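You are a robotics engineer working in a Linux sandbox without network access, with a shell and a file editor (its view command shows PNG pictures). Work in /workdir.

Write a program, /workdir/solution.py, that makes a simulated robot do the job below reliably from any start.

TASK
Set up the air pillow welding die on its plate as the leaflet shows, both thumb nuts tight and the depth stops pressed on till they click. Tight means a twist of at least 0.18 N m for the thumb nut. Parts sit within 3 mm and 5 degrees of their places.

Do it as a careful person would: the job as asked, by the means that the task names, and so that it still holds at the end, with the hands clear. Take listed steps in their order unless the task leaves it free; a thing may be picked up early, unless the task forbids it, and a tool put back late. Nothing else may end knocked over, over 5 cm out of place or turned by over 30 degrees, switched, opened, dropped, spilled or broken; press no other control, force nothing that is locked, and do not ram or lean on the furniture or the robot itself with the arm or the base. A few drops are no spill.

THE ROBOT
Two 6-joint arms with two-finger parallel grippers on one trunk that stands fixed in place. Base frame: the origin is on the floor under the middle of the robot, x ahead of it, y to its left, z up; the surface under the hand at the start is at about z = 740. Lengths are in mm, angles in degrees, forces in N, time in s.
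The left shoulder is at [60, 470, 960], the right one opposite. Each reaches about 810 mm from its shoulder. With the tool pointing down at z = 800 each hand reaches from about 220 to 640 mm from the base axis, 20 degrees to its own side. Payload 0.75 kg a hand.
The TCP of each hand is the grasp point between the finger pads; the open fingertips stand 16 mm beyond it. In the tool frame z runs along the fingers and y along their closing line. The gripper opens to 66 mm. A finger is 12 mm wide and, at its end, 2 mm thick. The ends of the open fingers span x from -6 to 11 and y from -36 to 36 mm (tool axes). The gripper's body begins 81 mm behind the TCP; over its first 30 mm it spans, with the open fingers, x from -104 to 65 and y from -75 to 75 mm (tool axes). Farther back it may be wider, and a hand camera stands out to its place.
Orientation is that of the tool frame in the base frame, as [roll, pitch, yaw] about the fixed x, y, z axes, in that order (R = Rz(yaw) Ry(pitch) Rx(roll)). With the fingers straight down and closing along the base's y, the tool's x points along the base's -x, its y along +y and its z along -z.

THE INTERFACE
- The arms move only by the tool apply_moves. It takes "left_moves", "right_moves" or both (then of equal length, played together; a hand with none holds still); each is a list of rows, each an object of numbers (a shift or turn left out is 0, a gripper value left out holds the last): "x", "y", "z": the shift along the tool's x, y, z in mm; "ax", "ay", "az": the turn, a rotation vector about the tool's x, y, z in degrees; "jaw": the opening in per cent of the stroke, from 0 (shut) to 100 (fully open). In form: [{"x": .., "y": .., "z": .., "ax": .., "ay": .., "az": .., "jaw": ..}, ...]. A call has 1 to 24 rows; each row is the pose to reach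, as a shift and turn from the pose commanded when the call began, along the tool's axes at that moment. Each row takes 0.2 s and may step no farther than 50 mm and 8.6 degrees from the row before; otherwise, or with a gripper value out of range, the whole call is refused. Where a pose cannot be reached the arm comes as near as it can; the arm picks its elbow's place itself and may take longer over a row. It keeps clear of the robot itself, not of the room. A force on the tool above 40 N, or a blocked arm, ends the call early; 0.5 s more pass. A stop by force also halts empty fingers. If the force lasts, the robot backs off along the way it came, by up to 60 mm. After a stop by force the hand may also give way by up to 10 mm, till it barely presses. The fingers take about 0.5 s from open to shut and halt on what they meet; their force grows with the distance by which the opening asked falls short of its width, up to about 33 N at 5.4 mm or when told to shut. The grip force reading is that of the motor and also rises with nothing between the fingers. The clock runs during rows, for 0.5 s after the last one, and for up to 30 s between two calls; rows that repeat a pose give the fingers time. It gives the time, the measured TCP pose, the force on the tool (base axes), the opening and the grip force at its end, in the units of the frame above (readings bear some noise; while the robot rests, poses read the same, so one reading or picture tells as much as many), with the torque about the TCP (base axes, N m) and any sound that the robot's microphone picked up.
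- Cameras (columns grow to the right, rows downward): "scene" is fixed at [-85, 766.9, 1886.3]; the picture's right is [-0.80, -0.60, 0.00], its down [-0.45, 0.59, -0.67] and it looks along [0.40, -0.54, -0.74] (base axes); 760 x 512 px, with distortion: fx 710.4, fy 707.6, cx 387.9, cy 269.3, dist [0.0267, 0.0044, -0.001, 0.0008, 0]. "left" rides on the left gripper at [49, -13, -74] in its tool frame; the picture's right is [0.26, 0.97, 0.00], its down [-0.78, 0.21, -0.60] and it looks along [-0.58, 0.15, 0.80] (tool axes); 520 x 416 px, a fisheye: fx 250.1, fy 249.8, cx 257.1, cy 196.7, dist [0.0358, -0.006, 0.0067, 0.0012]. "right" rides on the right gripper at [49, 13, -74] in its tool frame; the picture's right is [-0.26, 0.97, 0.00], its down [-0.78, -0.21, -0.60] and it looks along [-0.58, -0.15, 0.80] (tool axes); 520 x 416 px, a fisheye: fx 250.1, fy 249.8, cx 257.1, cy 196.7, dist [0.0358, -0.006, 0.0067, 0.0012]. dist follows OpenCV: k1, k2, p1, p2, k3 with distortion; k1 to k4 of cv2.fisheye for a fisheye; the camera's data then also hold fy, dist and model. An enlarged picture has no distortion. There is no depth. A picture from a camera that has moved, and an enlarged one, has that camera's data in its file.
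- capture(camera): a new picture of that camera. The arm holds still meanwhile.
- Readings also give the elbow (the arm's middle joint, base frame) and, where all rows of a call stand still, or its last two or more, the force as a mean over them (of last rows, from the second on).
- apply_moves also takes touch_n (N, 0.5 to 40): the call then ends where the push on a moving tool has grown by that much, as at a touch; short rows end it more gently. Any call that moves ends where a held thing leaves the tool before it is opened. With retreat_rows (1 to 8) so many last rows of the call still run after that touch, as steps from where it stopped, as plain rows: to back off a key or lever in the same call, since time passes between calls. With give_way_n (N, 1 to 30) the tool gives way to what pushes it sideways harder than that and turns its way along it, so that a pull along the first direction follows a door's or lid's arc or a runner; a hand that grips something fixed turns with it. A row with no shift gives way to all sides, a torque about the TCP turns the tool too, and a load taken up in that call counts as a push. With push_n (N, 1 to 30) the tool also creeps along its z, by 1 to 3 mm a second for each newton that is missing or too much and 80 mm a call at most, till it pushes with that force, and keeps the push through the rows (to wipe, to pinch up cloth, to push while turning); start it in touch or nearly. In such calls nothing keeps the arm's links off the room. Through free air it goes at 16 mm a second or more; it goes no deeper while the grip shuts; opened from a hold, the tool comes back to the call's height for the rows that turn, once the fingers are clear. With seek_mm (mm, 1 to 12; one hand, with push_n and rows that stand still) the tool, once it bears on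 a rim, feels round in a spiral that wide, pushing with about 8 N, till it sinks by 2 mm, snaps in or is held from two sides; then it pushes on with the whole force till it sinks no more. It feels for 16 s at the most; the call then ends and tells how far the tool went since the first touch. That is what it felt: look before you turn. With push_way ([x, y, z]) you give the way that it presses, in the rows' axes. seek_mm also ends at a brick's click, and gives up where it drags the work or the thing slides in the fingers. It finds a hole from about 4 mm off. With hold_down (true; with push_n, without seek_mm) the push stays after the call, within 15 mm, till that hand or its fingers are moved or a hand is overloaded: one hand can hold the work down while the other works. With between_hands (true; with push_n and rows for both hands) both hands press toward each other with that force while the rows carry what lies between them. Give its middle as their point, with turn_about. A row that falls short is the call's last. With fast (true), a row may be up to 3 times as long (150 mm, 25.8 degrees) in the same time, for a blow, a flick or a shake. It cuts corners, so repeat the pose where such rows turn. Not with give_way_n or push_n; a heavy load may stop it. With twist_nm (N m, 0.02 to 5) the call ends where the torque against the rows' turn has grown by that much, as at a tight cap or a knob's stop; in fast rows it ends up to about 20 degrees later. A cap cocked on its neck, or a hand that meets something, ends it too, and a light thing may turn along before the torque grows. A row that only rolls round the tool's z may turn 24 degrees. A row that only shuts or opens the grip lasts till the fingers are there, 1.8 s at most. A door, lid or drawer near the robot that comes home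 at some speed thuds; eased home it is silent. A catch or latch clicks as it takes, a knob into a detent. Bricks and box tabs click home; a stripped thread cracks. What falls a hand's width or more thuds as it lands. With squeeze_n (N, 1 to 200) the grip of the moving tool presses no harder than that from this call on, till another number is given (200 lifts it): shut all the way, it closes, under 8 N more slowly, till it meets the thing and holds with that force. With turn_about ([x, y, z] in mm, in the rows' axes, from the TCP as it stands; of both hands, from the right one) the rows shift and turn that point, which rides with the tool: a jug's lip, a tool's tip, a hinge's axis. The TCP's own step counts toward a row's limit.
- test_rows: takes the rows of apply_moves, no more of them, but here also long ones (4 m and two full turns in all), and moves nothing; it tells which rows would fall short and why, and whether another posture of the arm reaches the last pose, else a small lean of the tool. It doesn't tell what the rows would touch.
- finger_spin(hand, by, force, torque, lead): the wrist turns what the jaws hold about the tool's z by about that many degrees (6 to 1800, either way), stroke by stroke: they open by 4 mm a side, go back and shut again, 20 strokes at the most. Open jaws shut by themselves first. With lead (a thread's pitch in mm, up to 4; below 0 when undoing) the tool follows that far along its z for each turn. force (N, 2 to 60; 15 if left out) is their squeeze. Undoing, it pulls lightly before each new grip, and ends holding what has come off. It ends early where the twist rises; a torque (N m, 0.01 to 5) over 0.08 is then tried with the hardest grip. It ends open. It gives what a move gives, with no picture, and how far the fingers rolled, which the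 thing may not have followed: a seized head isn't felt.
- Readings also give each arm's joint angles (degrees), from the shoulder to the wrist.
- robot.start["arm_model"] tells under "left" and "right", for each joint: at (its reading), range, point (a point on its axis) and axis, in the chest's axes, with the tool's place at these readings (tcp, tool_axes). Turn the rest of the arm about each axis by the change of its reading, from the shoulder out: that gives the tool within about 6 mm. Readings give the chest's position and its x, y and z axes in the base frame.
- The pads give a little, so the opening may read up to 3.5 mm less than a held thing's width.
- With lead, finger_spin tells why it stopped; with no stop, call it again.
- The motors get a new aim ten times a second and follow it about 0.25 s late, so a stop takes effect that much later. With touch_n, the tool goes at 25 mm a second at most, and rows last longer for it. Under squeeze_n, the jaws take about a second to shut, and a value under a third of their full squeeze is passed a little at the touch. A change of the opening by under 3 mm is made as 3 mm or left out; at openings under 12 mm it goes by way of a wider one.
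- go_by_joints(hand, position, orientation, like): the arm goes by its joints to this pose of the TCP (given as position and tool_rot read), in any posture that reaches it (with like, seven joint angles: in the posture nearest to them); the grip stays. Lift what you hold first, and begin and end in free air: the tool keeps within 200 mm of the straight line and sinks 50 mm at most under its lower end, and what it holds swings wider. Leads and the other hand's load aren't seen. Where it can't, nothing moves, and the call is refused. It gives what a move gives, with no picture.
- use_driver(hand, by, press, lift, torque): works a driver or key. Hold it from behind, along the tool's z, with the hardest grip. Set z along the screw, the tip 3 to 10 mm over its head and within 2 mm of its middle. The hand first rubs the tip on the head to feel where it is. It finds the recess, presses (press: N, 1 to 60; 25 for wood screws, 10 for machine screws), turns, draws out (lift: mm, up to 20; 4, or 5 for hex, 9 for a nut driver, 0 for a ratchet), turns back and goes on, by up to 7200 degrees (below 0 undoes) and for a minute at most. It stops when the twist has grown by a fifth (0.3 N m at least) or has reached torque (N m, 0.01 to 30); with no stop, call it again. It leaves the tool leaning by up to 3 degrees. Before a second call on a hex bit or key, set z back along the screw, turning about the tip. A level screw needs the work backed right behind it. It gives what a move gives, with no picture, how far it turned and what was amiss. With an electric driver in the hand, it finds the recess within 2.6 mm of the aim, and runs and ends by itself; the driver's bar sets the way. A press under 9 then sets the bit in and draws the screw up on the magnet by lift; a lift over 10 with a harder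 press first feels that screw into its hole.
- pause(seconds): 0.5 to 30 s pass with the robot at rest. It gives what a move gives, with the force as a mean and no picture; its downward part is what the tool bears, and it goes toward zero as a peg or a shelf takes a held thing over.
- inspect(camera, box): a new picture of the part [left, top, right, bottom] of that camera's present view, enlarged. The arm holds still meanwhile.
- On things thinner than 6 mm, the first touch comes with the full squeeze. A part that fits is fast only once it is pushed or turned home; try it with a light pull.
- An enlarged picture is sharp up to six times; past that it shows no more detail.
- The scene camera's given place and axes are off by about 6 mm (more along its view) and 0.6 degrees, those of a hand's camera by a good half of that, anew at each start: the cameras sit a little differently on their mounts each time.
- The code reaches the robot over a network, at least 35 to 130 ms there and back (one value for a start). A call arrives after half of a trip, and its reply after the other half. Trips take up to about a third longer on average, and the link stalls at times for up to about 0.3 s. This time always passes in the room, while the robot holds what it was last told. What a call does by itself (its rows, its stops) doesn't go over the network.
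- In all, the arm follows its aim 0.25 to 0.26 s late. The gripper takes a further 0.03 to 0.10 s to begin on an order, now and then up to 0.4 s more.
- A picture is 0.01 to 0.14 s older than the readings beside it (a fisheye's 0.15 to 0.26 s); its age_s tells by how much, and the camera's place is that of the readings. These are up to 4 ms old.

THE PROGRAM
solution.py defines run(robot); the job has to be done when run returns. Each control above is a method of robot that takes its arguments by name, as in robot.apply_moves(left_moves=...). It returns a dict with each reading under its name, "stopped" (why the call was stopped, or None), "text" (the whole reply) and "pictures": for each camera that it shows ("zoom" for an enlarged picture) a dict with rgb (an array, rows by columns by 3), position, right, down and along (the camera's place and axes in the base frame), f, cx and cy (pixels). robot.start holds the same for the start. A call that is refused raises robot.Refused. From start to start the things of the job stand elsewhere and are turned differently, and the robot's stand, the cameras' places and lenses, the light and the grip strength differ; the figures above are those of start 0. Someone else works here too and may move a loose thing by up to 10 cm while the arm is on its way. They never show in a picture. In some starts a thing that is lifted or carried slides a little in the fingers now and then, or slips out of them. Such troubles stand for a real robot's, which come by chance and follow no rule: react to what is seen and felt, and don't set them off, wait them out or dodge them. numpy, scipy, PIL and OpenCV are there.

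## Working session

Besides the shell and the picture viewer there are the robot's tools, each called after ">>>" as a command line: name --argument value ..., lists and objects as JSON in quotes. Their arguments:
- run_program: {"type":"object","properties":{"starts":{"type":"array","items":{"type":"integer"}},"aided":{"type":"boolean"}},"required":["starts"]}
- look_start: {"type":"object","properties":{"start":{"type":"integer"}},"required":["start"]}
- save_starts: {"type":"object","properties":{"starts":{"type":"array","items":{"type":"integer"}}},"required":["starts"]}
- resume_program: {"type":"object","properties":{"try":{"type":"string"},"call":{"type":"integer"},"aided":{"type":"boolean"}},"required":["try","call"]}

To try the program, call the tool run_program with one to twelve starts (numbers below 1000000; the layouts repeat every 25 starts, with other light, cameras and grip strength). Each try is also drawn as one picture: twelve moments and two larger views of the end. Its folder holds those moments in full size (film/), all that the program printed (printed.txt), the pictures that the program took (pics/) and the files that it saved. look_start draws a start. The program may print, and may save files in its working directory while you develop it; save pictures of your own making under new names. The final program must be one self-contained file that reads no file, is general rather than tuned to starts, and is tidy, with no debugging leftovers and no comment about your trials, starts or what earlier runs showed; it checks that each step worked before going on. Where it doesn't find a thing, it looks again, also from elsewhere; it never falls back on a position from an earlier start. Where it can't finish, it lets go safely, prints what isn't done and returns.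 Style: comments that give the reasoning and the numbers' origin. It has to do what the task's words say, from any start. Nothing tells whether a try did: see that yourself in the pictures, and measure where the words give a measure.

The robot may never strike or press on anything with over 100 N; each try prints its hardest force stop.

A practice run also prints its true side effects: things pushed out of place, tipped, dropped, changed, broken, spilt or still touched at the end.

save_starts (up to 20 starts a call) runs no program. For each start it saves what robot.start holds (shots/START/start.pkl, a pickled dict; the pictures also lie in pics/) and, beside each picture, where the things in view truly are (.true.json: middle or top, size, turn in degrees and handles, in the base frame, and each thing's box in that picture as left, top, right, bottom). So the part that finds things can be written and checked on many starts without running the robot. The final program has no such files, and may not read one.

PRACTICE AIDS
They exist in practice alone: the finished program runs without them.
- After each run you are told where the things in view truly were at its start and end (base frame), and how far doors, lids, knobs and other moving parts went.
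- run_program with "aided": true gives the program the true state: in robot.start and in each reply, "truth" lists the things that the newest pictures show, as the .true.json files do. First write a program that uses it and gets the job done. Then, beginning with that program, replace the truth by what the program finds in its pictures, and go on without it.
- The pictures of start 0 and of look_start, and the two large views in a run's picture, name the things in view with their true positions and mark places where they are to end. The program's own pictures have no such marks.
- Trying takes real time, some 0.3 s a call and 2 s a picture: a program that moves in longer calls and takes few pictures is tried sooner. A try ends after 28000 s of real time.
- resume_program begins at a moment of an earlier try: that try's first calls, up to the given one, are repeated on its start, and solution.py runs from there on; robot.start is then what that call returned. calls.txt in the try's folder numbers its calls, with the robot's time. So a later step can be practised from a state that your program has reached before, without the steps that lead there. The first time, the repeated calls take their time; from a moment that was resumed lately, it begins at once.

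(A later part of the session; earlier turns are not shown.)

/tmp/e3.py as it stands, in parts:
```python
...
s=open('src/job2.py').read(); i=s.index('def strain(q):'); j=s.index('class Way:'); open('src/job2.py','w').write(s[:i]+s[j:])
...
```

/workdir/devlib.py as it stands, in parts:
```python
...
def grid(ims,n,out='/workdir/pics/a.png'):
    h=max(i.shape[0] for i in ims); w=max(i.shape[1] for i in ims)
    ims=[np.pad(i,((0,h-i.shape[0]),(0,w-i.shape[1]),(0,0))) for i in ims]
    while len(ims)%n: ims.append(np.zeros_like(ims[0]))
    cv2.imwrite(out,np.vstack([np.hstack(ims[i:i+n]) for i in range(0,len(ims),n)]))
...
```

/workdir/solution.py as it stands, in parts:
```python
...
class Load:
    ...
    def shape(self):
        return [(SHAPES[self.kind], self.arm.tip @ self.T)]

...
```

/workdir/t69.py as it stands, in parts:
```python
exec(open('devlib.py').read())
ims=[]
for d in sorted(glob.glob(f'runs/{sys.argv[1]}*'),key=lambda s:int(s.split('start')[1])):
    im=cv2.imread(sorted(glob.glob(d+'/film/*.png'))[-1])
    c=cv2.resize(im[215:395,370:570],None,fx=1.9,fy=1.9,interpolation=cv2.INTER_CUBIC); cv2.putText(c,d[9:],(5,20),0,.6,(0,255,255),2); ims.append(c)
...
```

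View /workdir/runs/053_start20/film.png

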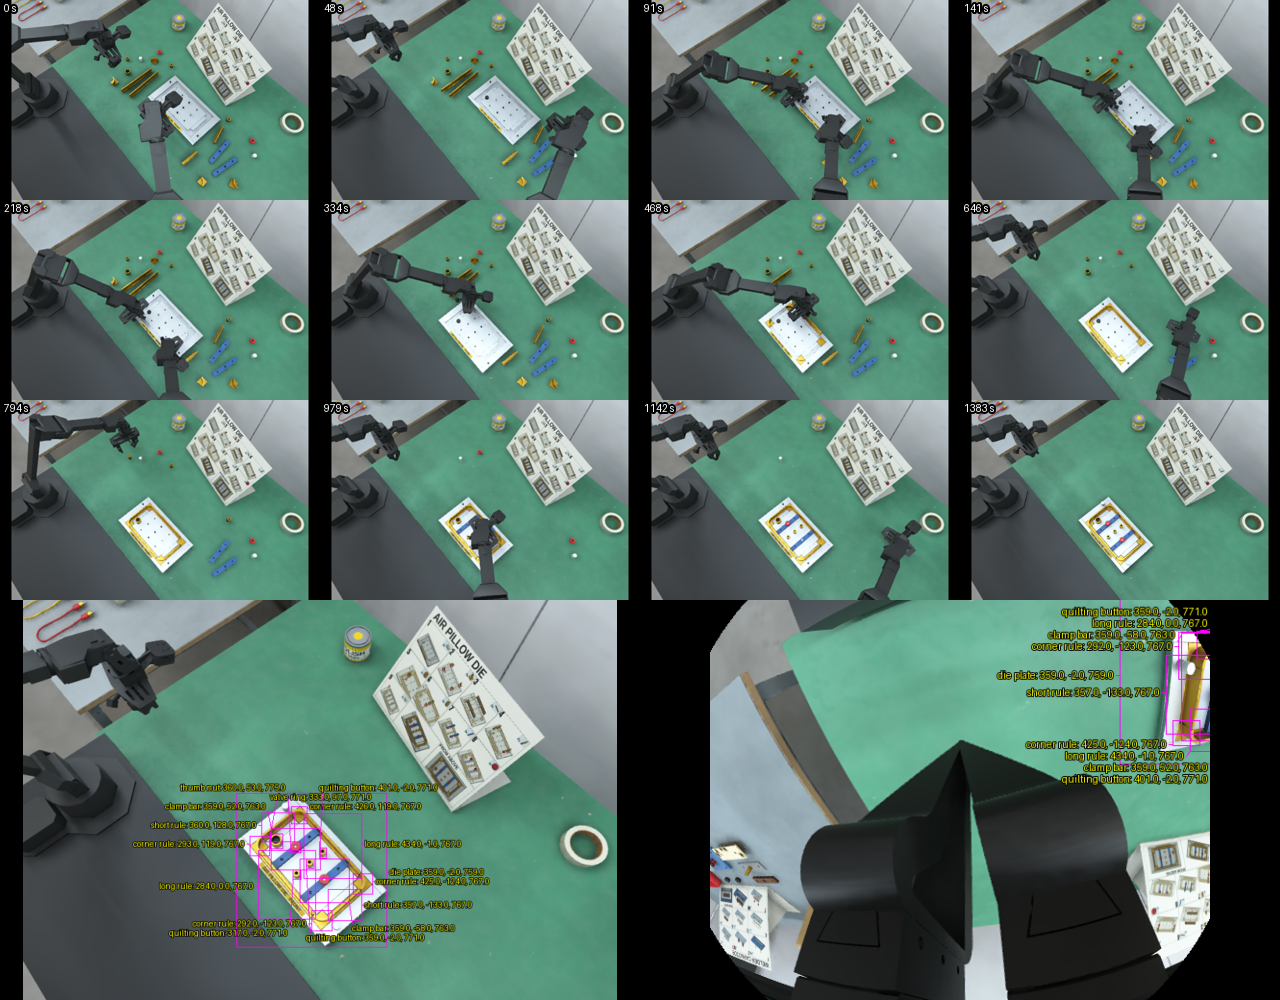

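```bash
cd /workdir && cat > t70.py <<'E'
exec(open('devlib.py').read())
import os
ims=[]
for d in sorted(glob.glob(f'runs/{sys.argv[1]}*'),key=lambda s:int(s.split('start')[1])):
    fs=sorted(glob.glob(d+'/pics/*_right.png')+glob.glob(d+'/pics/*_left.png'),key=lambda s:int(os.path.basename(s).split('_')[0]))
    c=cv2.imread(fs[-1]); c=c[:330,45:475].copy(); cv2.putText(c,d[9:],(5,20),0,.6,(0,255,255),2); ims.append(c)
grid(ims,4)
E
python t70.py 053
```

```text
(no output)
```

View /workdir/pics/a.png

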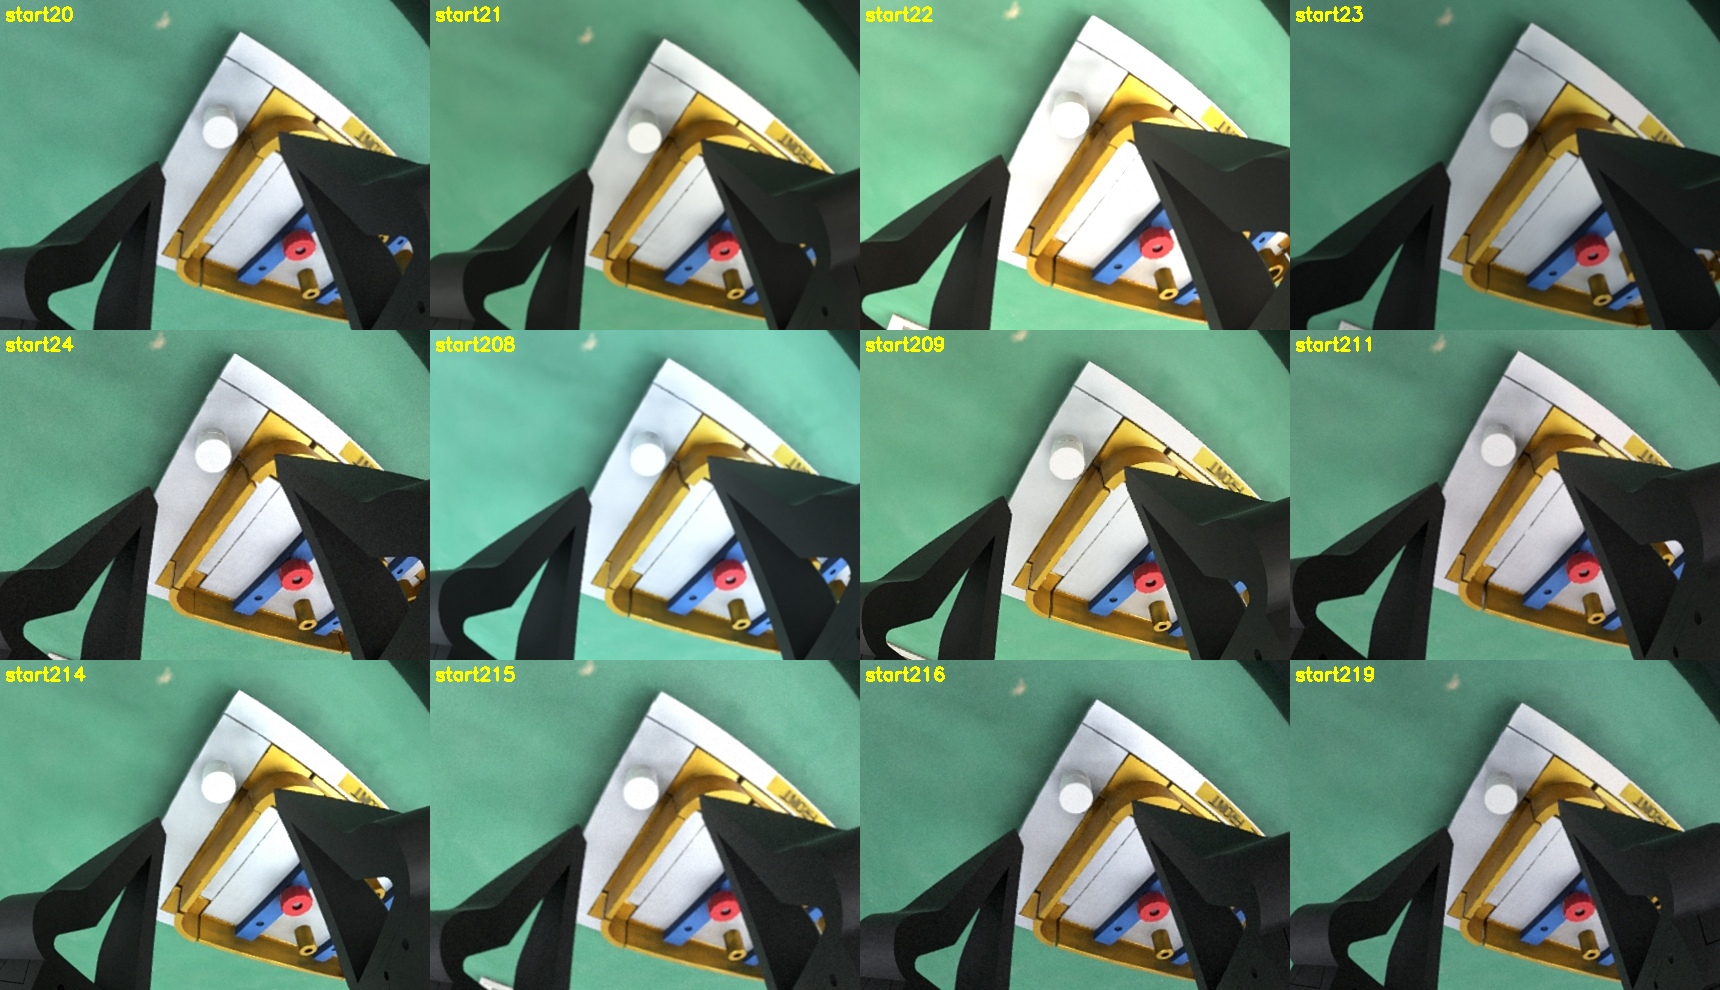

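```bash
cd /workdir && cat > t71.py <<'E'
exec(open('devlib.py').read())
import os
ims=[];ends=[]
for d in sorted(glob.glob(f'runs/{sys.argv[1]}*'),key=lambda s:int(s.split('start')[1])):
    fs=sorted(glob.glob(d+'/pics/*_left.png'),key=lambda s:int(os.path.basename(s).split('_')[0]))
    c=cv2.imread(fs[-1]); c=c[:330,45:475].copy(); cv2.putText(c,d[9:],(5,20),0,.6,(0,255,255),2); ims.append(c)
    im=cv2.imread(sorted(glob.glob(d+'/film/*.png'))[-1]); f=im.astype(int)
    blue=((f[...,0]-f[...,2]>60)&(f[...,0]-f[...,1]>25)).astype(np.float32)
    gold=((f[...,2]-f[...,0]>70)&(f[...,1]-f[...,0]>50)).astype(np.float32)
    s=cv2.GaussianBlur(blue,(0,0),20)*cv2.GaussianBlur(gold,(0,0),25)
    y,x=np.unravel_index(s.argmax(),s.shape)
    c=cv2.resize(cv2.getRectSubPix(im,(190,170),(float(x),float(y))),None,fx=2.2,fy=2.2,interpolation=cv2.INTER_CUBIC); cv2.putText(c,d[9:],(5,20),0,.6,(0,255,255),2); ends.append(c)
grid(ims,4); grid(ends,4,'/workdir/pics/b.png')
E
python t71.py 053; for d in runs/053_start*; do echo "$d: $(cat $d/printed.txt | tr '\n' '|')"; cmp $d/solution.py solution.py; done; tail -5 runs/053_start20/calls.txt; grep -c -i snap runs/053_start*/calls.txt
```

```text
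runs/053_start20: Trouble: a button has slipped out of the fingers.|The die is set up.|
runs/053_start208: The die is set up.|
runs/053_start209: The die is set up.|
runs/053_start21: Trouble: a short has slipped out of the fingers.|Trouble: a short lies askew in the fingers.|The die is set up.|
runs/053_start211: The die is set up.|
runs/053_start214: Trouble: the fingers have missed a corner.|The die is set up.|
runs/053_start215: Trouble: a short does not go in.|The die is set up.|
runs/053_start216: Trouble: a ring is not where it was.|The die is set up.|
runs/053_start219: Trouble: the plate is not within reach yet.|Trouble: a button is not where it was.|The die is set up.|
runs/053_start22: Trouble: a corner is not where it was.|The die is set up.|
runs/053_start23: Trouble: a bar is not where it was.|The die is set up.|
runs/053_start24: Trouble: a ring is not where it was.|Trouble: a bar has slipped out of the fingers.|The die is set up.|
1166 1376.1 s apply_moves
1167 1377.3 s apply_moves
1168 1378.5 s apply_moves
1169 1381.3 s apply_moves
1170 1383.2 s go_by_joints
runs/053_start20/calls.txt:0
runs/053_start208/calls.txt:0
runs/053_start209/calls.txt:0
runs/053_start21/calls.txt:0
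runs/053_start211/calls.txt:0
runs/053_start214/calls.txt:0
runs/053_start215/calls.txt:0
runs/053_start216/calls.txt:0
runs/053_start219/calls.txt:0
runs/053_start22/calls.txt:0
runs/053_start23/calls.txt:0
runs/053_start24/calls.txt:0
```

View /workdir/pics/a.png

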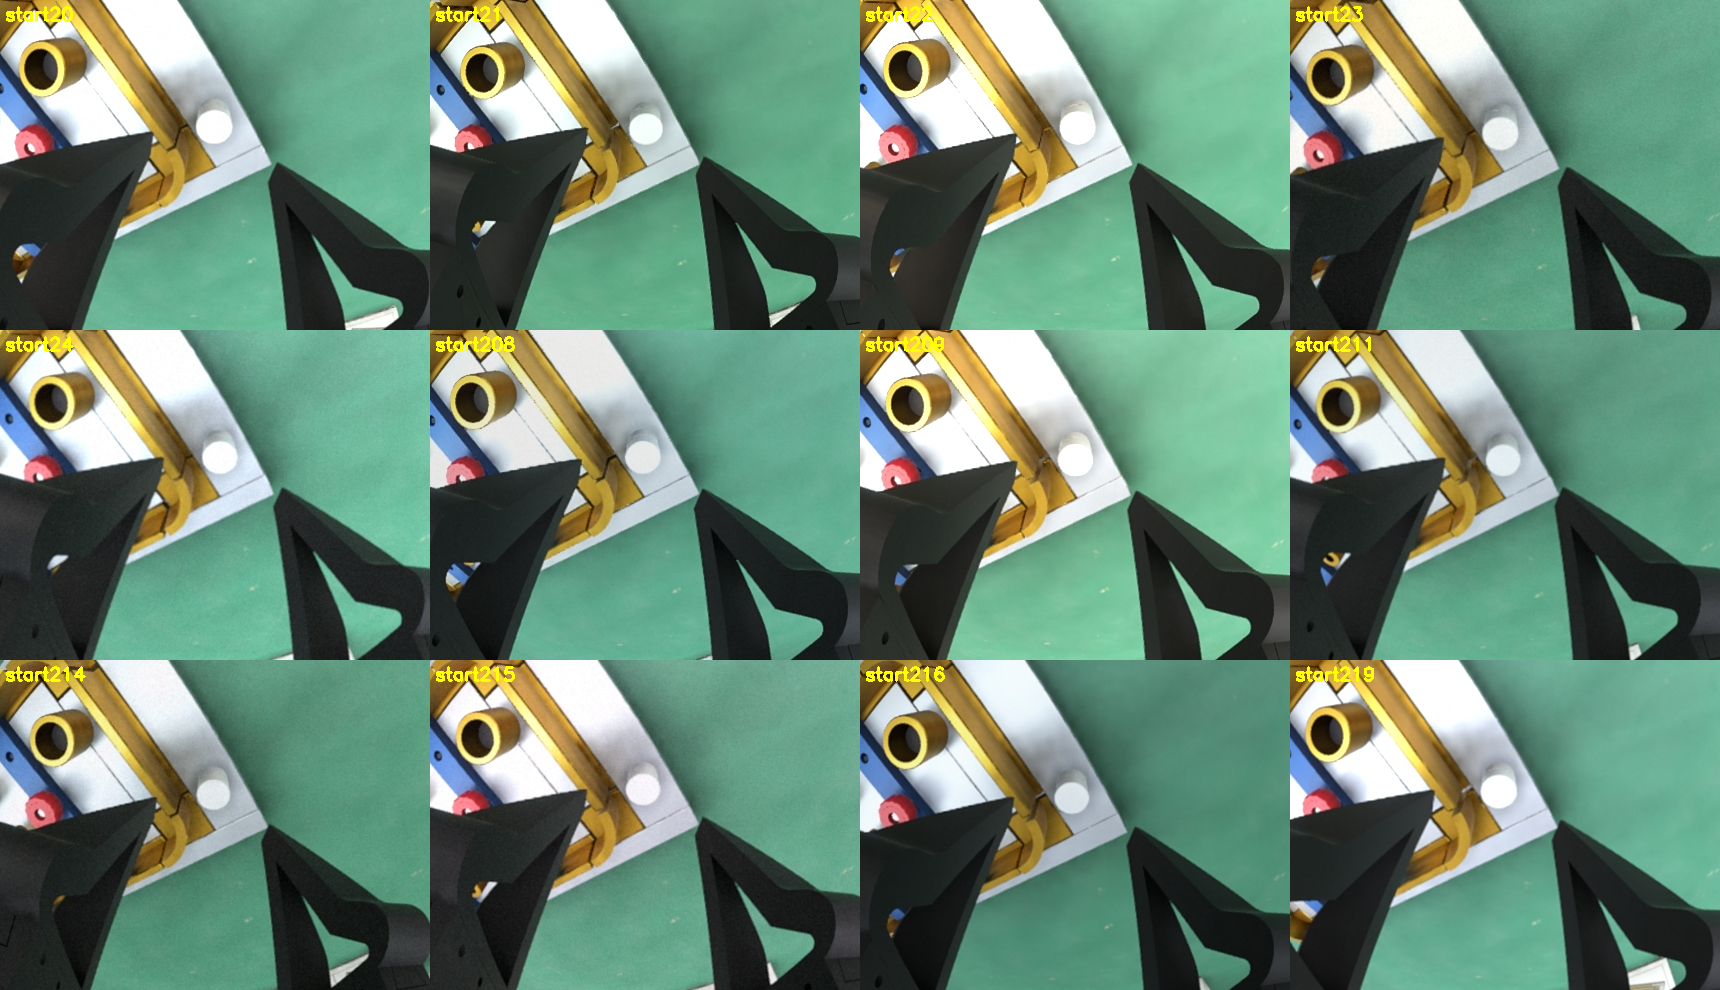

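View /workdir/pics/b.png

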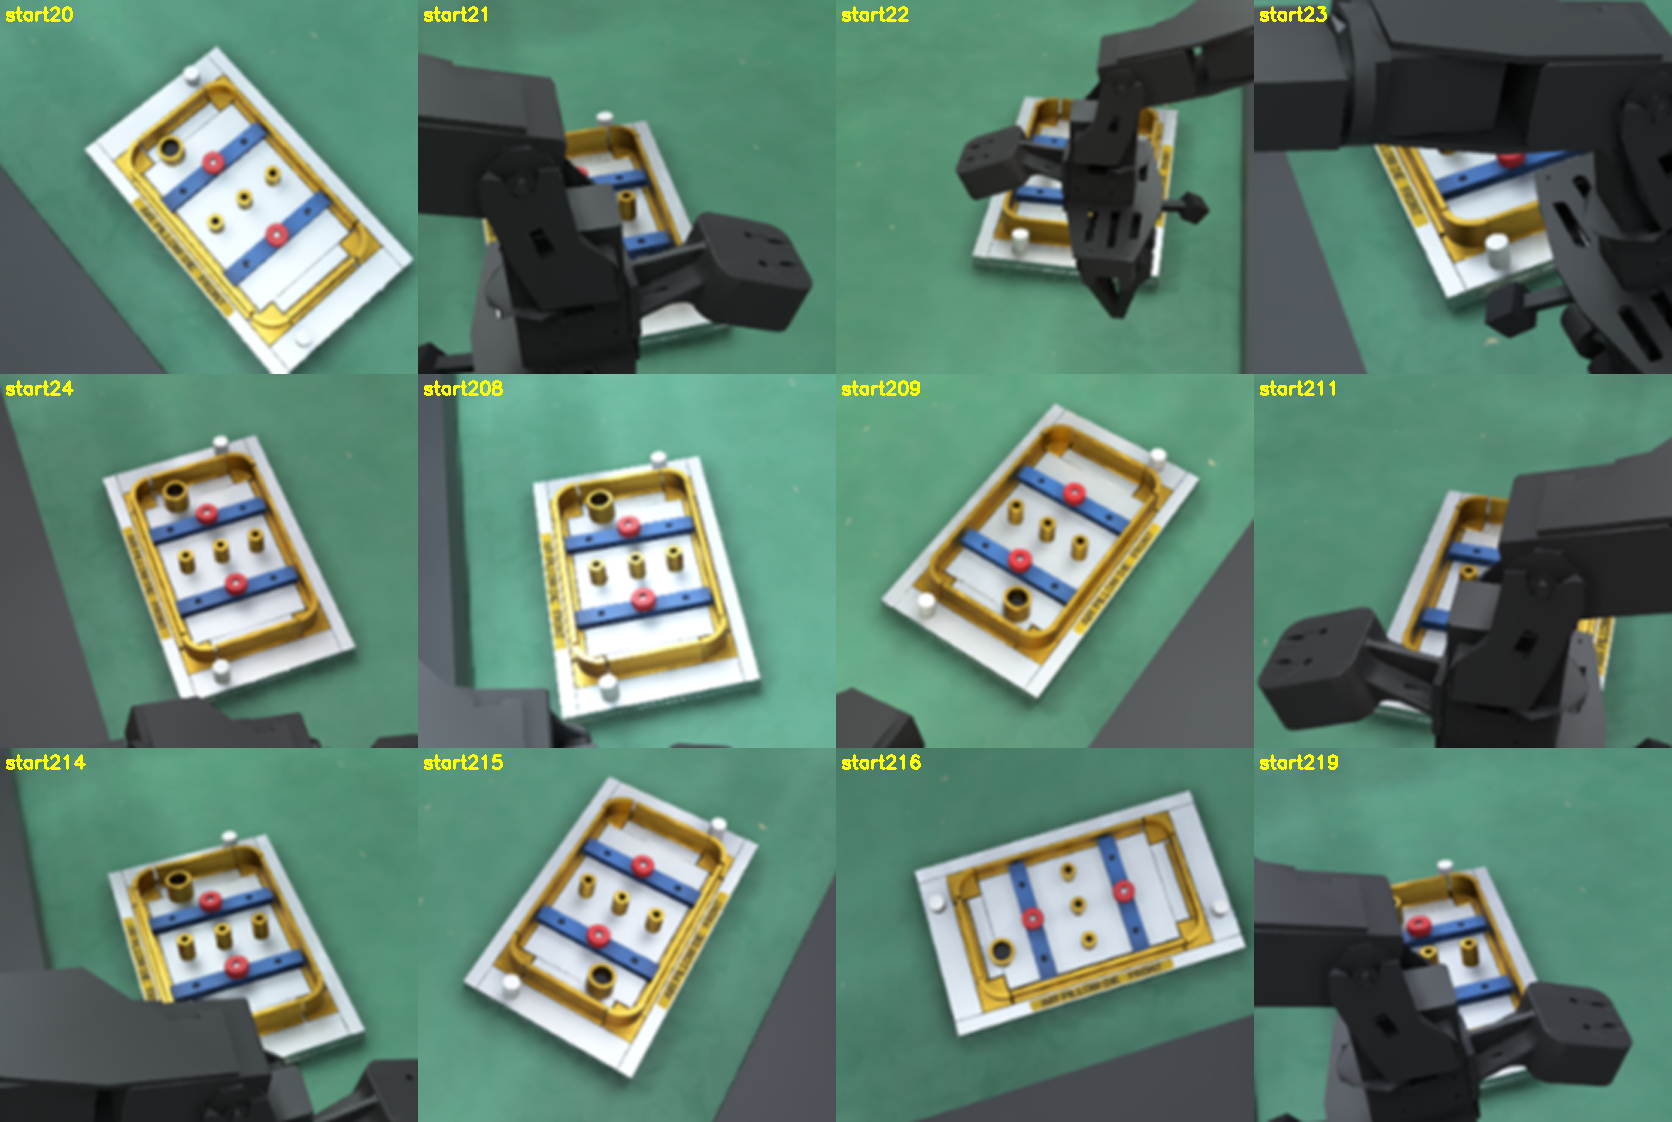

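```bash
cd /workdir && grep -n "def \|^class " solution.py | sed -n '95,220p' | awk -F: '{printf "%s:%s | ", $1, $2}' | cut -c1-5000; echo; tail -150 solution.py
```

```text
817:def resting(kind, down) | 832:def upright(T) | 836:def lowest(kind, T) | 840:def grounded(kind, T) | 845:def at_rest(kind, T) | 852:def spun(kind, T, angle) | 858:class Part | 860:    def __init__(self, kind, T, share=1.0, count=0) | 864:class Blob | 866:    def __init__(self, colour, cells, floor) | 871:    def may_be(self, kind) | 874:    def rests(self, kind, rests) | 883:    def tumbles(self, kind, views, others, relief) | 898:        def rate(R, p) | 921:def identify(views, guesses, others) | 932:def wall_share(views, T, others) | 941:def shows_foot(view, kind, face) | 959:def looseness(T) | 965:class Relief | 969:    def __init__(self, bodies, clutter=None) | 978:    def cells(cls, P) | 982:    def grid(cls) | 985:    def gap(self, P, margin) | 989:def hand_points(width) | 996:class Hold | 999:    def __init__(self, T, width, extra=0.0, spare=14, rough=False) | 1003:def holds(height, width, tilts, azimuth=0) | 1008:def holds_for_lying(kind) | 1022:def flange_holds(kind) | 1029:def rough_holds(kind, T) | 1070:def like_turns(kind, T) | 1076:class Step | 1079:    def __init__(self, way, pivot, angle, shift, height, along=0.0, down=0.0) | 1089:def way_in(kind, hand, seat) | 1116:class Place | 1118:    def __init__(self, kind, x, y, z, yaw=0) | 1123:def leaflet() | 1136:class Way | 1138:    def __init__(self, cost=np.inf, T=None, skew=0) | 1142:def cheapest(options) | 1146:def opening(hold, skew) | 1151:class Planner | 1156:    def __init__(self, cal, relief, kind) | 1159:    def effort(self, hand, hold, poses) | 1165:    def crowding(self, hand, tip, width) | 1173:    def rate(self, hand, hold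, poses, width) | 1183:    def ways(self, grips, rate) | 1186:    def at(self, grips, T, skew=0) | 1189:    def takes(self, grips, T) | 1200:    def rough_takes(self, T) | 1212:    def seats(self, grips, T) | 1217:    def anywhere(self, grips, spots, near, handy=520) | 1219:        def rate(hand, hold) | 1231:    def least(self, ways, spots) | 1236:class Carry | 1238:    def __init__(self, grip, take, put) | 1242:def best_carry(takes, puts) | 1247:def stand(hand, x, y, z, azimuth=0, tilt=0) | 1252:def raised(hand, T, height) | 1272:class Bench | 1274:    def __init__(self, robot) | 1280:    def bodies(self, skip=None, plate=True) | 1286:    def shapes(self, point, skip=None, plate=True) | 1290:    def relief(self, skip=None) | 1293:    def missing(self) | 1298:    def park(self, but=None) | 1303:    def travel(self, arm, T) | 1307:    def follow(self, arm, T) | 1312:        def clear(a, b) | 1325:    def hover_over(self, point, sides, height) | 1343:    def see_plate(self, views, held=()) | 1346:    def find_plate(self, view) | 1366:    def orient_plate(self, views) | 1372:    def calibrate_cameras(self) | 1383:    def survey(self) | 1411:    def measure(self, part, views) | 1426:    def floor(self) | 1434:    def blobs(self, views, colour, height=4) | 1450:    def find_standing(self, views) | 1457:    def find_missing(self, views) | 1476:    def map_clutter(self, views) | 1497:class Load | 1499:    def __init__(self, arm, kind, hold, T) | 1506:    def shape(self) | 1509:    def tip_for(self, T) | 1512:    def points(self) | 1515:    def look(self) | 1519:class Handler(Bench) | 1521:    def take(self, part, carry) | 1560:    def wall_mistaken(self, part, views) | 1571:    def end_mistaken(self, arm, part, views) | 1582:    def see_load(self, load, views, sigma=CARRIED) |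 1598:    def release(self, arm) | 1606:    def set_down(self, load, T) | 1626:    def look_for(self, part) | 1630:    def press_upright(self, load) | 1645:    def lower(self, load, seat, stages, turn) | 1660:    def put_on(self, load, place, end) | 1688:    def misfit(self, arm, place) | 1699:    def is_seated(self, arm, place) | 1709:    def hand_for(self, place) | 1712:    def over_nut(self, arm, place, height, spin, aside=0.0) | 1717:    def grip_nut(self, arm, place, height, aside) | 1725:    def screw_down(self, place) | 1754:    def twist_taken(self, arm, place, height) | 1767:    def press_home(self, place) | 1800:class Job(Handler) | 1802:    def squared(self) | 1806:    def lane(self, margin) | 1814:    def at_work(self) | 1817:    def spots(self, kind, relief, rest, margin=20) | 1828:    def rest_of(self, kind, T, hold=None) | 1834:    def righted(self, kind, T) | 1845:    def plan(self, part, place) | 1859:    def plan_carries(self, planner, part, place) | 1884:    def advance(self, parts, place=None) | 1902:    def let_go(self) | 1914:    def clear_lane(self) | 1924:    def reach_plate(self, contacts) | 1941:    def holds_plate(self) | 1944:    def slide_plate(self, contacts, target) | 1967:    def leave_plate(self) | 1974:    def fetch_plate(self) | 1999:    def fill(self, place) | 2017:    def insist(self, step, *arguments, tries=16) | 2029:    def work(self) | 

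        elif load:
            self.set_down(load, carry.end)

    def let_go(self):
        """Sets down what a hand holds, on a free spot of the mat, and lifts the hands clear."""
        for arm in self.arms.values():
            if arm.load:
                kind, grip, relief = arm.load.kind, (arm.hand, arm.load.hold), self.relief()
                spots = self.spots(kind, relief, self.rest_of(kind, arm.tip @ arm.load.T, arm.load.hold))
                for way in Planner(self.cal, relief, kind).anywhere([grip], spots, arm.tip[:3, 3]).values():
                    arm.glide([(arm.tip, NO_FORCE), (raised(arm.hand, arm.tip, 35), NO_FORCE)], 8)
                    self.set_down(arm.load, way.T)
            if arm.load or arm.tip[2, 3] < TABLE + HOVER:
                self.release(arm)

    def clear_lane(self):
        """Sets aside the parts that the plate would run into."""
        lane = self.lane(10)
        for _ in range(8):
            parts = [p for p in self.loose if lane[Relief.cells(move(p.T, CLOUDS[p.kind]))].any()]
            if not parts:
                return
            self.advance(parts)
        raise Trouble('the way of the plate does not get clear')

    def reach_plate(self, contacts):
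        """Puts each hand's open fingers round the plate's rim."""
        self.park()
        for hand, arm in self.arms.items():
            self.follow(arm, raised(hand, self.squared() @ contacts[hand], HOVER))
            arm.jaws(50)
            if not self.see_plate([arm.look()]):
                raise Trouble('the plate is not where it was')
            arm.jaws(RIM + 11.5)
            tip = self.squared() @ contacts[hand]
            arm.go(lifted(tip, 14))
            arm.settle(lifted(tip, 10), 1.2, 2)
            arm.step(tip)
            arm.settle(tip, 2, 1, tries=3)
            if arm.miss(tip)[1] > 4:
                raise Trouble("the fingers do not get down to the plate's rim")

    def holds_plate(self):
        return all(abs(arm.width - RIM) < 3 for arm in self.arms.values())

    def slide_plate(self, contacts, target):
        """Slides the plate with both hands, whose goals run 9 mm ahead of the one that lags.

        The arms give way by some 30 mm before the plate moves; small steps keep their height meanwhile.
        """
        start = self.squared()
        way = twist(inv(start) @ target)
        paths = np.array([((target - start) @ contacts[hand])[:3, 3] for hand in self.arms])
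        length, done, progress = np.linalg.norm(paths, axis=1).max(), 0.0, []
        for _ in range(int(length / 3) + 15):
            for hand, arm in self.arms.items():
                arm.step(start @ untwist(way * min(done + 9, length + 4) / length) @ contacts[hand])
            shifts = np.array([(arm.tip - start @ contacts[hand])[:3, 3] for hand, arm in self.arms.items()])
            done = length * min(((shifts * unit(paths)).sum(1) + 9) / np.linalg.norm(paths, axis=1)) - 9
            progress.append(done)
            stuck = len(progress) > 10 and done < progress[-11] + 3
            if done > length - 3 or stuck or not self.holds_plate():  # one hand alone would turn the plate
                break
        for arm in self.arms.values():
            arm.go(arm.tip)
        self.cal.x[30:] += (twist(start @ untwist(way * done / length)) - twist(start))[[0, 1, 5]]
        self.cal.loosen_plate(10, 4)

    def leave_plate(self):
        for arm in self.arms.values():
            arm.go(raised(arm.hand, arm.tip, HOVER))
            arm.jaws(66)
        if not all([self.see_plate([arm.look()]) for arm in self.arms.values()]):
            raise Trouble('the plate has not followed the hands')

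    def fetch_plate(self):
        """Pinches the plate's near rim and draws the plate to where the hands can work on it.

        It stays there: with the die on it, it takes too nearly the 40 N at which the arms stop to be slid back.
        """
        if self.at_work():
            return
        self.clear_lane()
        contacts = {hand: stand(hand, -92, 115, 12, 90) for hand in SIDE}
        self.reach_plate(contacts)
        for arm in self.arms.values():
            arm.jaws(0)
        if not self.holds_plate():
            raise Trouble("the fingers have missed the plate's rim")
        self.slide_plate(contacts, WORK)
        for arm in self.arms.values():
            arm.jaws(RIM + 11.5)
        self.leave_plate()
        for hand, arm in self.arms.items():
            for look in NEAR_LOOKS:
                self.travel(arm, stand(hand, *look))
                self.see_plate([arm.look()])
        if not self.at_work():
            raise Trouble('the plate is not within reach yet')

    def fill(self, place):
        """Brings a part to a place, over stops on the mat if no one hold serves all the way, and makes it fast."""
        self.fetch_plate()
        for carries in count():
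            # What has fallen onto the plate or onto other parts is in the way, and is cleared first.
            fallen = [part for part in self.loose if not at_rest(part.kind, part.T)]
            parts = fallen or [part for part in self.loose if part.kind == place.kind]
            if place.seat is not None:
                break
            if not parts or carries > 8:
                raise Trouble(f'a {place.kind} ' + ('gets no nearer to its place' if parts else 'is not to be found'))
            self.advance(parts, place)
        if place.kind == 'nut':
            self.screw_down(place)
        if place.kind == 'stop':
            self.press_home(place)
        place.done = True

    def insist(self, step, *arguments, tries=16):
        """Does a step; after any trouble it lets go, looks over the whole table again and starts the step anew."""
        for attempt in range(tries):
            try:
                if attempt:
                    self.let_go()
                    self.survey()
                return step(*arguments)
            except Exception as trouble:  # a picture that makes no sense may also break a computation
                print(f'Trouble: {trouble}.')
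        raise Trouble(f'{tries} tries have failed')

    def work(self):
        self.insist(self.calibrate_cameras)
        self.insist(self.survey)
        for place in self.places:
            self.insist(self.fill, place)


def run(robot):
    job = Job(robot)
    try:
        job.work()
    except Trouble as trouble:
        print(f'Giving up: {trouble}.')
    for _ in range(3):
        with suppress(Trouble):
            job.let_go()
            job.park()
            break
    undone = [place.kind for place in job.places if not place.done]
    print('Not done: ' + ', '.join(undone) if undone else 'The die is set up.')
```

```bash
cd /workdir && grep -n -i "snap\|TIGHT\|twist" solution.py
```

```text
8:- looks at each seated part, measures each nut's twist and listens for each depth stop's click;
69:def twist(T):
74:def untwist(x):
464:            change = -np.linalg.solve(H, J.T @ (w * res) + prior @ np.r_[twist(inv(T0) @ T), swell])
465:            T, swell = T @ untwist(change[:6]), swell + change[6]
495:        return inv(TIP) @ self.mount[hand] @ untwist(self.errors(hand, x)[6:12])
515:        return np.stack([twist(back @ model(x + 0.01 * e)) / 0.01 for e in np.eye(len(x))], 1)
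529:            x = self.x + K @ (twist(inv(model(x)) @ seen) + J @ (x - self.x))
610:        steps = np.array([twist(inv(P) @ Q) for P, Q in zip(poses, poses[1:])]).reshape(-1, 2, 3)
631:                shift = twist(back @ fk(self.hand, aim)).round(3).tolist()
738:        self.clicked |= any(sound in str(reply.get('heard')) for sound in ('snap', 'click'))
1059:# the middle of its curved wall, where tilted fingers twist it; so a tilt costs extra there.
1697:        return twist(inv(seat()) @ fit.T) if share > enough and fit.count > 20 else None
1726:        """Runs a nut down its stud, stroke by stroke of the wrist, until it resists, and then tries how tight it is."""
1738:            stopped = arm.roll(-back, twist_nm=0.15)['stopped']  # the wrist's own friction is 0.1 N m
1744:            if stopped and self.twist_taken(arm, place, height) > 0.24:  # a third over 0.18, for the reading's noise
1752:        raise Trouble('a nut does not get tight')
1754:    def twist_taken(self, arm, place, height):
1755:        """The twist that a nut stands, less the wrist's own friction; it is tried with up to 0.3 N m."""
1768:        """Presses on a stop with the shut fingertips, harder and harder, until it is heard to snap in."""
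1950:        way = twist(inv(start) @ target)
1955:                arm.step(start @ untwist(way * min(done + 9, length + 4) / length) @ contacts[hand])
1964:        self.cal.x[30:] += (twist(start @ untwist(way * done / length)) - twist(start))[[0, 1, 5]]
```

```bash
cd /workdir && sed -n 1,30p solution.py; sed -n 1725,1798p solution.py; cat > t72.py <<'E'
exec(open('devlib.py').read())
import os
d='runs/053_start20'
fs=sorted(glob.glob(d+'/pics/*_zoom.png'),key=lambda s:int(os.path.basename(s).split('_')[0]))
fs=[f for f in fs if 560<int(os.path.basename(f).split('_')[0])<900]
ims=[]
for f in fs:
    c=cv2.imread(f); c=cv2.resize(c,(260,int(260*c.shape[0]/c.shape[1]))); cv2.putText(c,os.path.basename(f)[:-9],(5,20),0,.6,(0,255,255),2); ims.append(c[:260])
print(len(ims)); grid(ims,7)
E
python t72.py
```

```text
"""Sets up the air pillow welding die on its plate, in the leaflet's order.

The arms are soft and read some degrees off, while the parts have under a millimetre of play. So the program
- fits the known shapes of the plate and the parts to the outlines in the hand cameras' pictures, and learns
  each arm's errors from every look at the plate;
- draws the plate nearer with both hands, since no upright hand reaches the middle of it where it first lies;
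- plans a hold for each part, measures the part in the fingers, and slides it into its place tipped;
- looks at each seated part, measures each nut's twist and listens for each depth stop's click;
- after any trouble sets down what it holds, looks over the whole table again and takes up the step anew.
"""
import time
from contextlib import suppress
from itertools import chain, count, product

import cv2
import numpy as np
from scipy.linalg import block_diag
from scipy.spatial import ConvexHull
from scipy.spatial.transform import Rotation as Rot
from scipy.special import expit

# ---------------------------------------------------------------- poses and the arms' geometry
# Lengths are in mm and angles in degrees; a pose is a 4 x 4 matrix. The links are those of the robot's arm model.
TABLE = 740.0
CHANCE = np.random.default_rng(0)
SIDE = {'left': 1, 'right': -1}
SHOULDER = {hand: np.array([60.0, 470 * side, 960]) for hand, side in SIDE.items()}
UPPER, FORE, HAND = np.array([59.55, 300.0]), 300.0, 199.7  # the kinked upper arm, the forearm, wrist to TCP


    def screw_down(self, place):
        """Runs a nut down its stud, stroke by stroke of the wrist, until it resists, and then tries how tight it is."""
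        arm = self.hand_for(place)
        back = 160 * SIDE[arm.hand]  # a stroke is 320 degrees, so 7 of them take a nut down
        self.travel(arm, self.over_nut(arm, place, HOVER, back))
        arm.jaws(38)
        error = self.misfit(arm, place)
        height = np.clip(place.seat[2, 3] - place.T[2, 3] + (0 if error is None else error[2]), 0, NUT_START)
        arm.go(self.over_nut(arm, place, height + 18, back))
        arm.settle(self.over_nut(arm, place, height + 14, back), 2, 3)
        for _ in range(12):
            self.grip_nut(arm, place, height, 1)
            aim, before = arm.aim, arm.q[5]
            stopped = arm.roll(-back, twist_nm=0.15)['stopped']  # the wrist's own friction is 0.1 N m
            height = max(height - PITCH * abs(arm.q[5] - before) / 360, 0)
            place.seat = lifted(place.T, height)
            if stopped:
                arm.send(np.r_[aim[:5], arm.q[5]])  # a stop drops the aim that bears the arm's weight
            arm.jaws(38)
            if stopped and self.twist_taken(arm, place, height) > 0.24:  # a third over 0.18, for the reading's noise
                arm.go(lifted(arm.tip, HOVER))
                seat, place.seat = place.seat, place.T
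                if self.is_seated(arm, place):
                    return
                place.seat = seat
                raise Trouble('a nut is stuck above its bar')
            arm.roll(back)
        raise Trouble('a nut does not get tight')

    def twist_taken(self, arm, place, height):
        """The twist that a nut stands, less the wrist's own friction; it is tried with up to 0.3 N m."""
        turn_on = lambda: arm.roll(arm.aim[5] - 4 * SIDE[arm.hand])[arm.hand + '_moment'][2]
        arm.roll(60 * SIDE[arm.hand])
        friction = np.mean([turn_on() for _ in range(4)][1:])
        self.grip_nut(arm, place, height, TIP[0, 3])
        felt = [turn_on() - friction]
        while len(felt) < 9 and (len(felt) < 2 or min(felt[-2:]) < 0.3):
            felt.append(turn_on() - friction)
        arm.roll(arm.q[5])
        arm.jaws(38)
        return sorted(felt)[-2]

    def press_home(self, place):
        """Presses on a stop with the shut fingertips, harder and harder, until it is heard to snap in."""
        arm = self.hand_for(place)
        top = lambda azimuth: pose(tool(azimuth, 0), move(self.cal.plate() @ place.T, np.array([0, 0, 25])))
        outward = bearing(arm.hand, top(0)[:3, 3])
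        cost = lambda azimuth: strain(self.cal.joints(arm.hand, top(azimuth))) + abs(wrap(azimuth - outward)) / 90
        azimuth = min(range(0, 360, 15), key=cost)
        self.travel(arm, lifted(top(azimuth), 30))
        arm.jaws(50)
        self.see_plate([arm.look()])
        tip = top(azimuth)
        arm.jaws(0)
        arm.go(lifted(tip, 8))
        arm.settle(lifted(tip, 5), 1.2, 2)
        stopped = arm.glide([(tip, np.array([0, 0, -8]))])['stopped']
        there = abs(arm.miss(tip)[1]) < 5  # a pale stop hardly shows on the pale plate, but the fingertips feel it
        for force in range(12, 49 * there, 4):  # a push fit takes 45 N at most
            if stopped or self.rig.clicked or arm.miss(tip)[1] < -8:  # lower than that, the tips have slid off
                break
            stopped = arm.glide([(arm.tip, np.array([0, 0, -force]))], 8)['stopped']
        arm.glide([(arm.tip, NO_FORCE), (lifted(tip, 30), NO_FORCE)], 8)
        if not there:
            place.seat = None
            raise Trouble('a stop is not on its pin')
        if not self.rig.clicked:
            raise Trouble('a stop has not clicked')


# ---------------------------------------------------------------- the job
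LEAN = 48  # degrees by which the hand can lean sideways with its fingertips on the mat
RIM = 16.5  # the width of the plate's rim along its long sides

27
```

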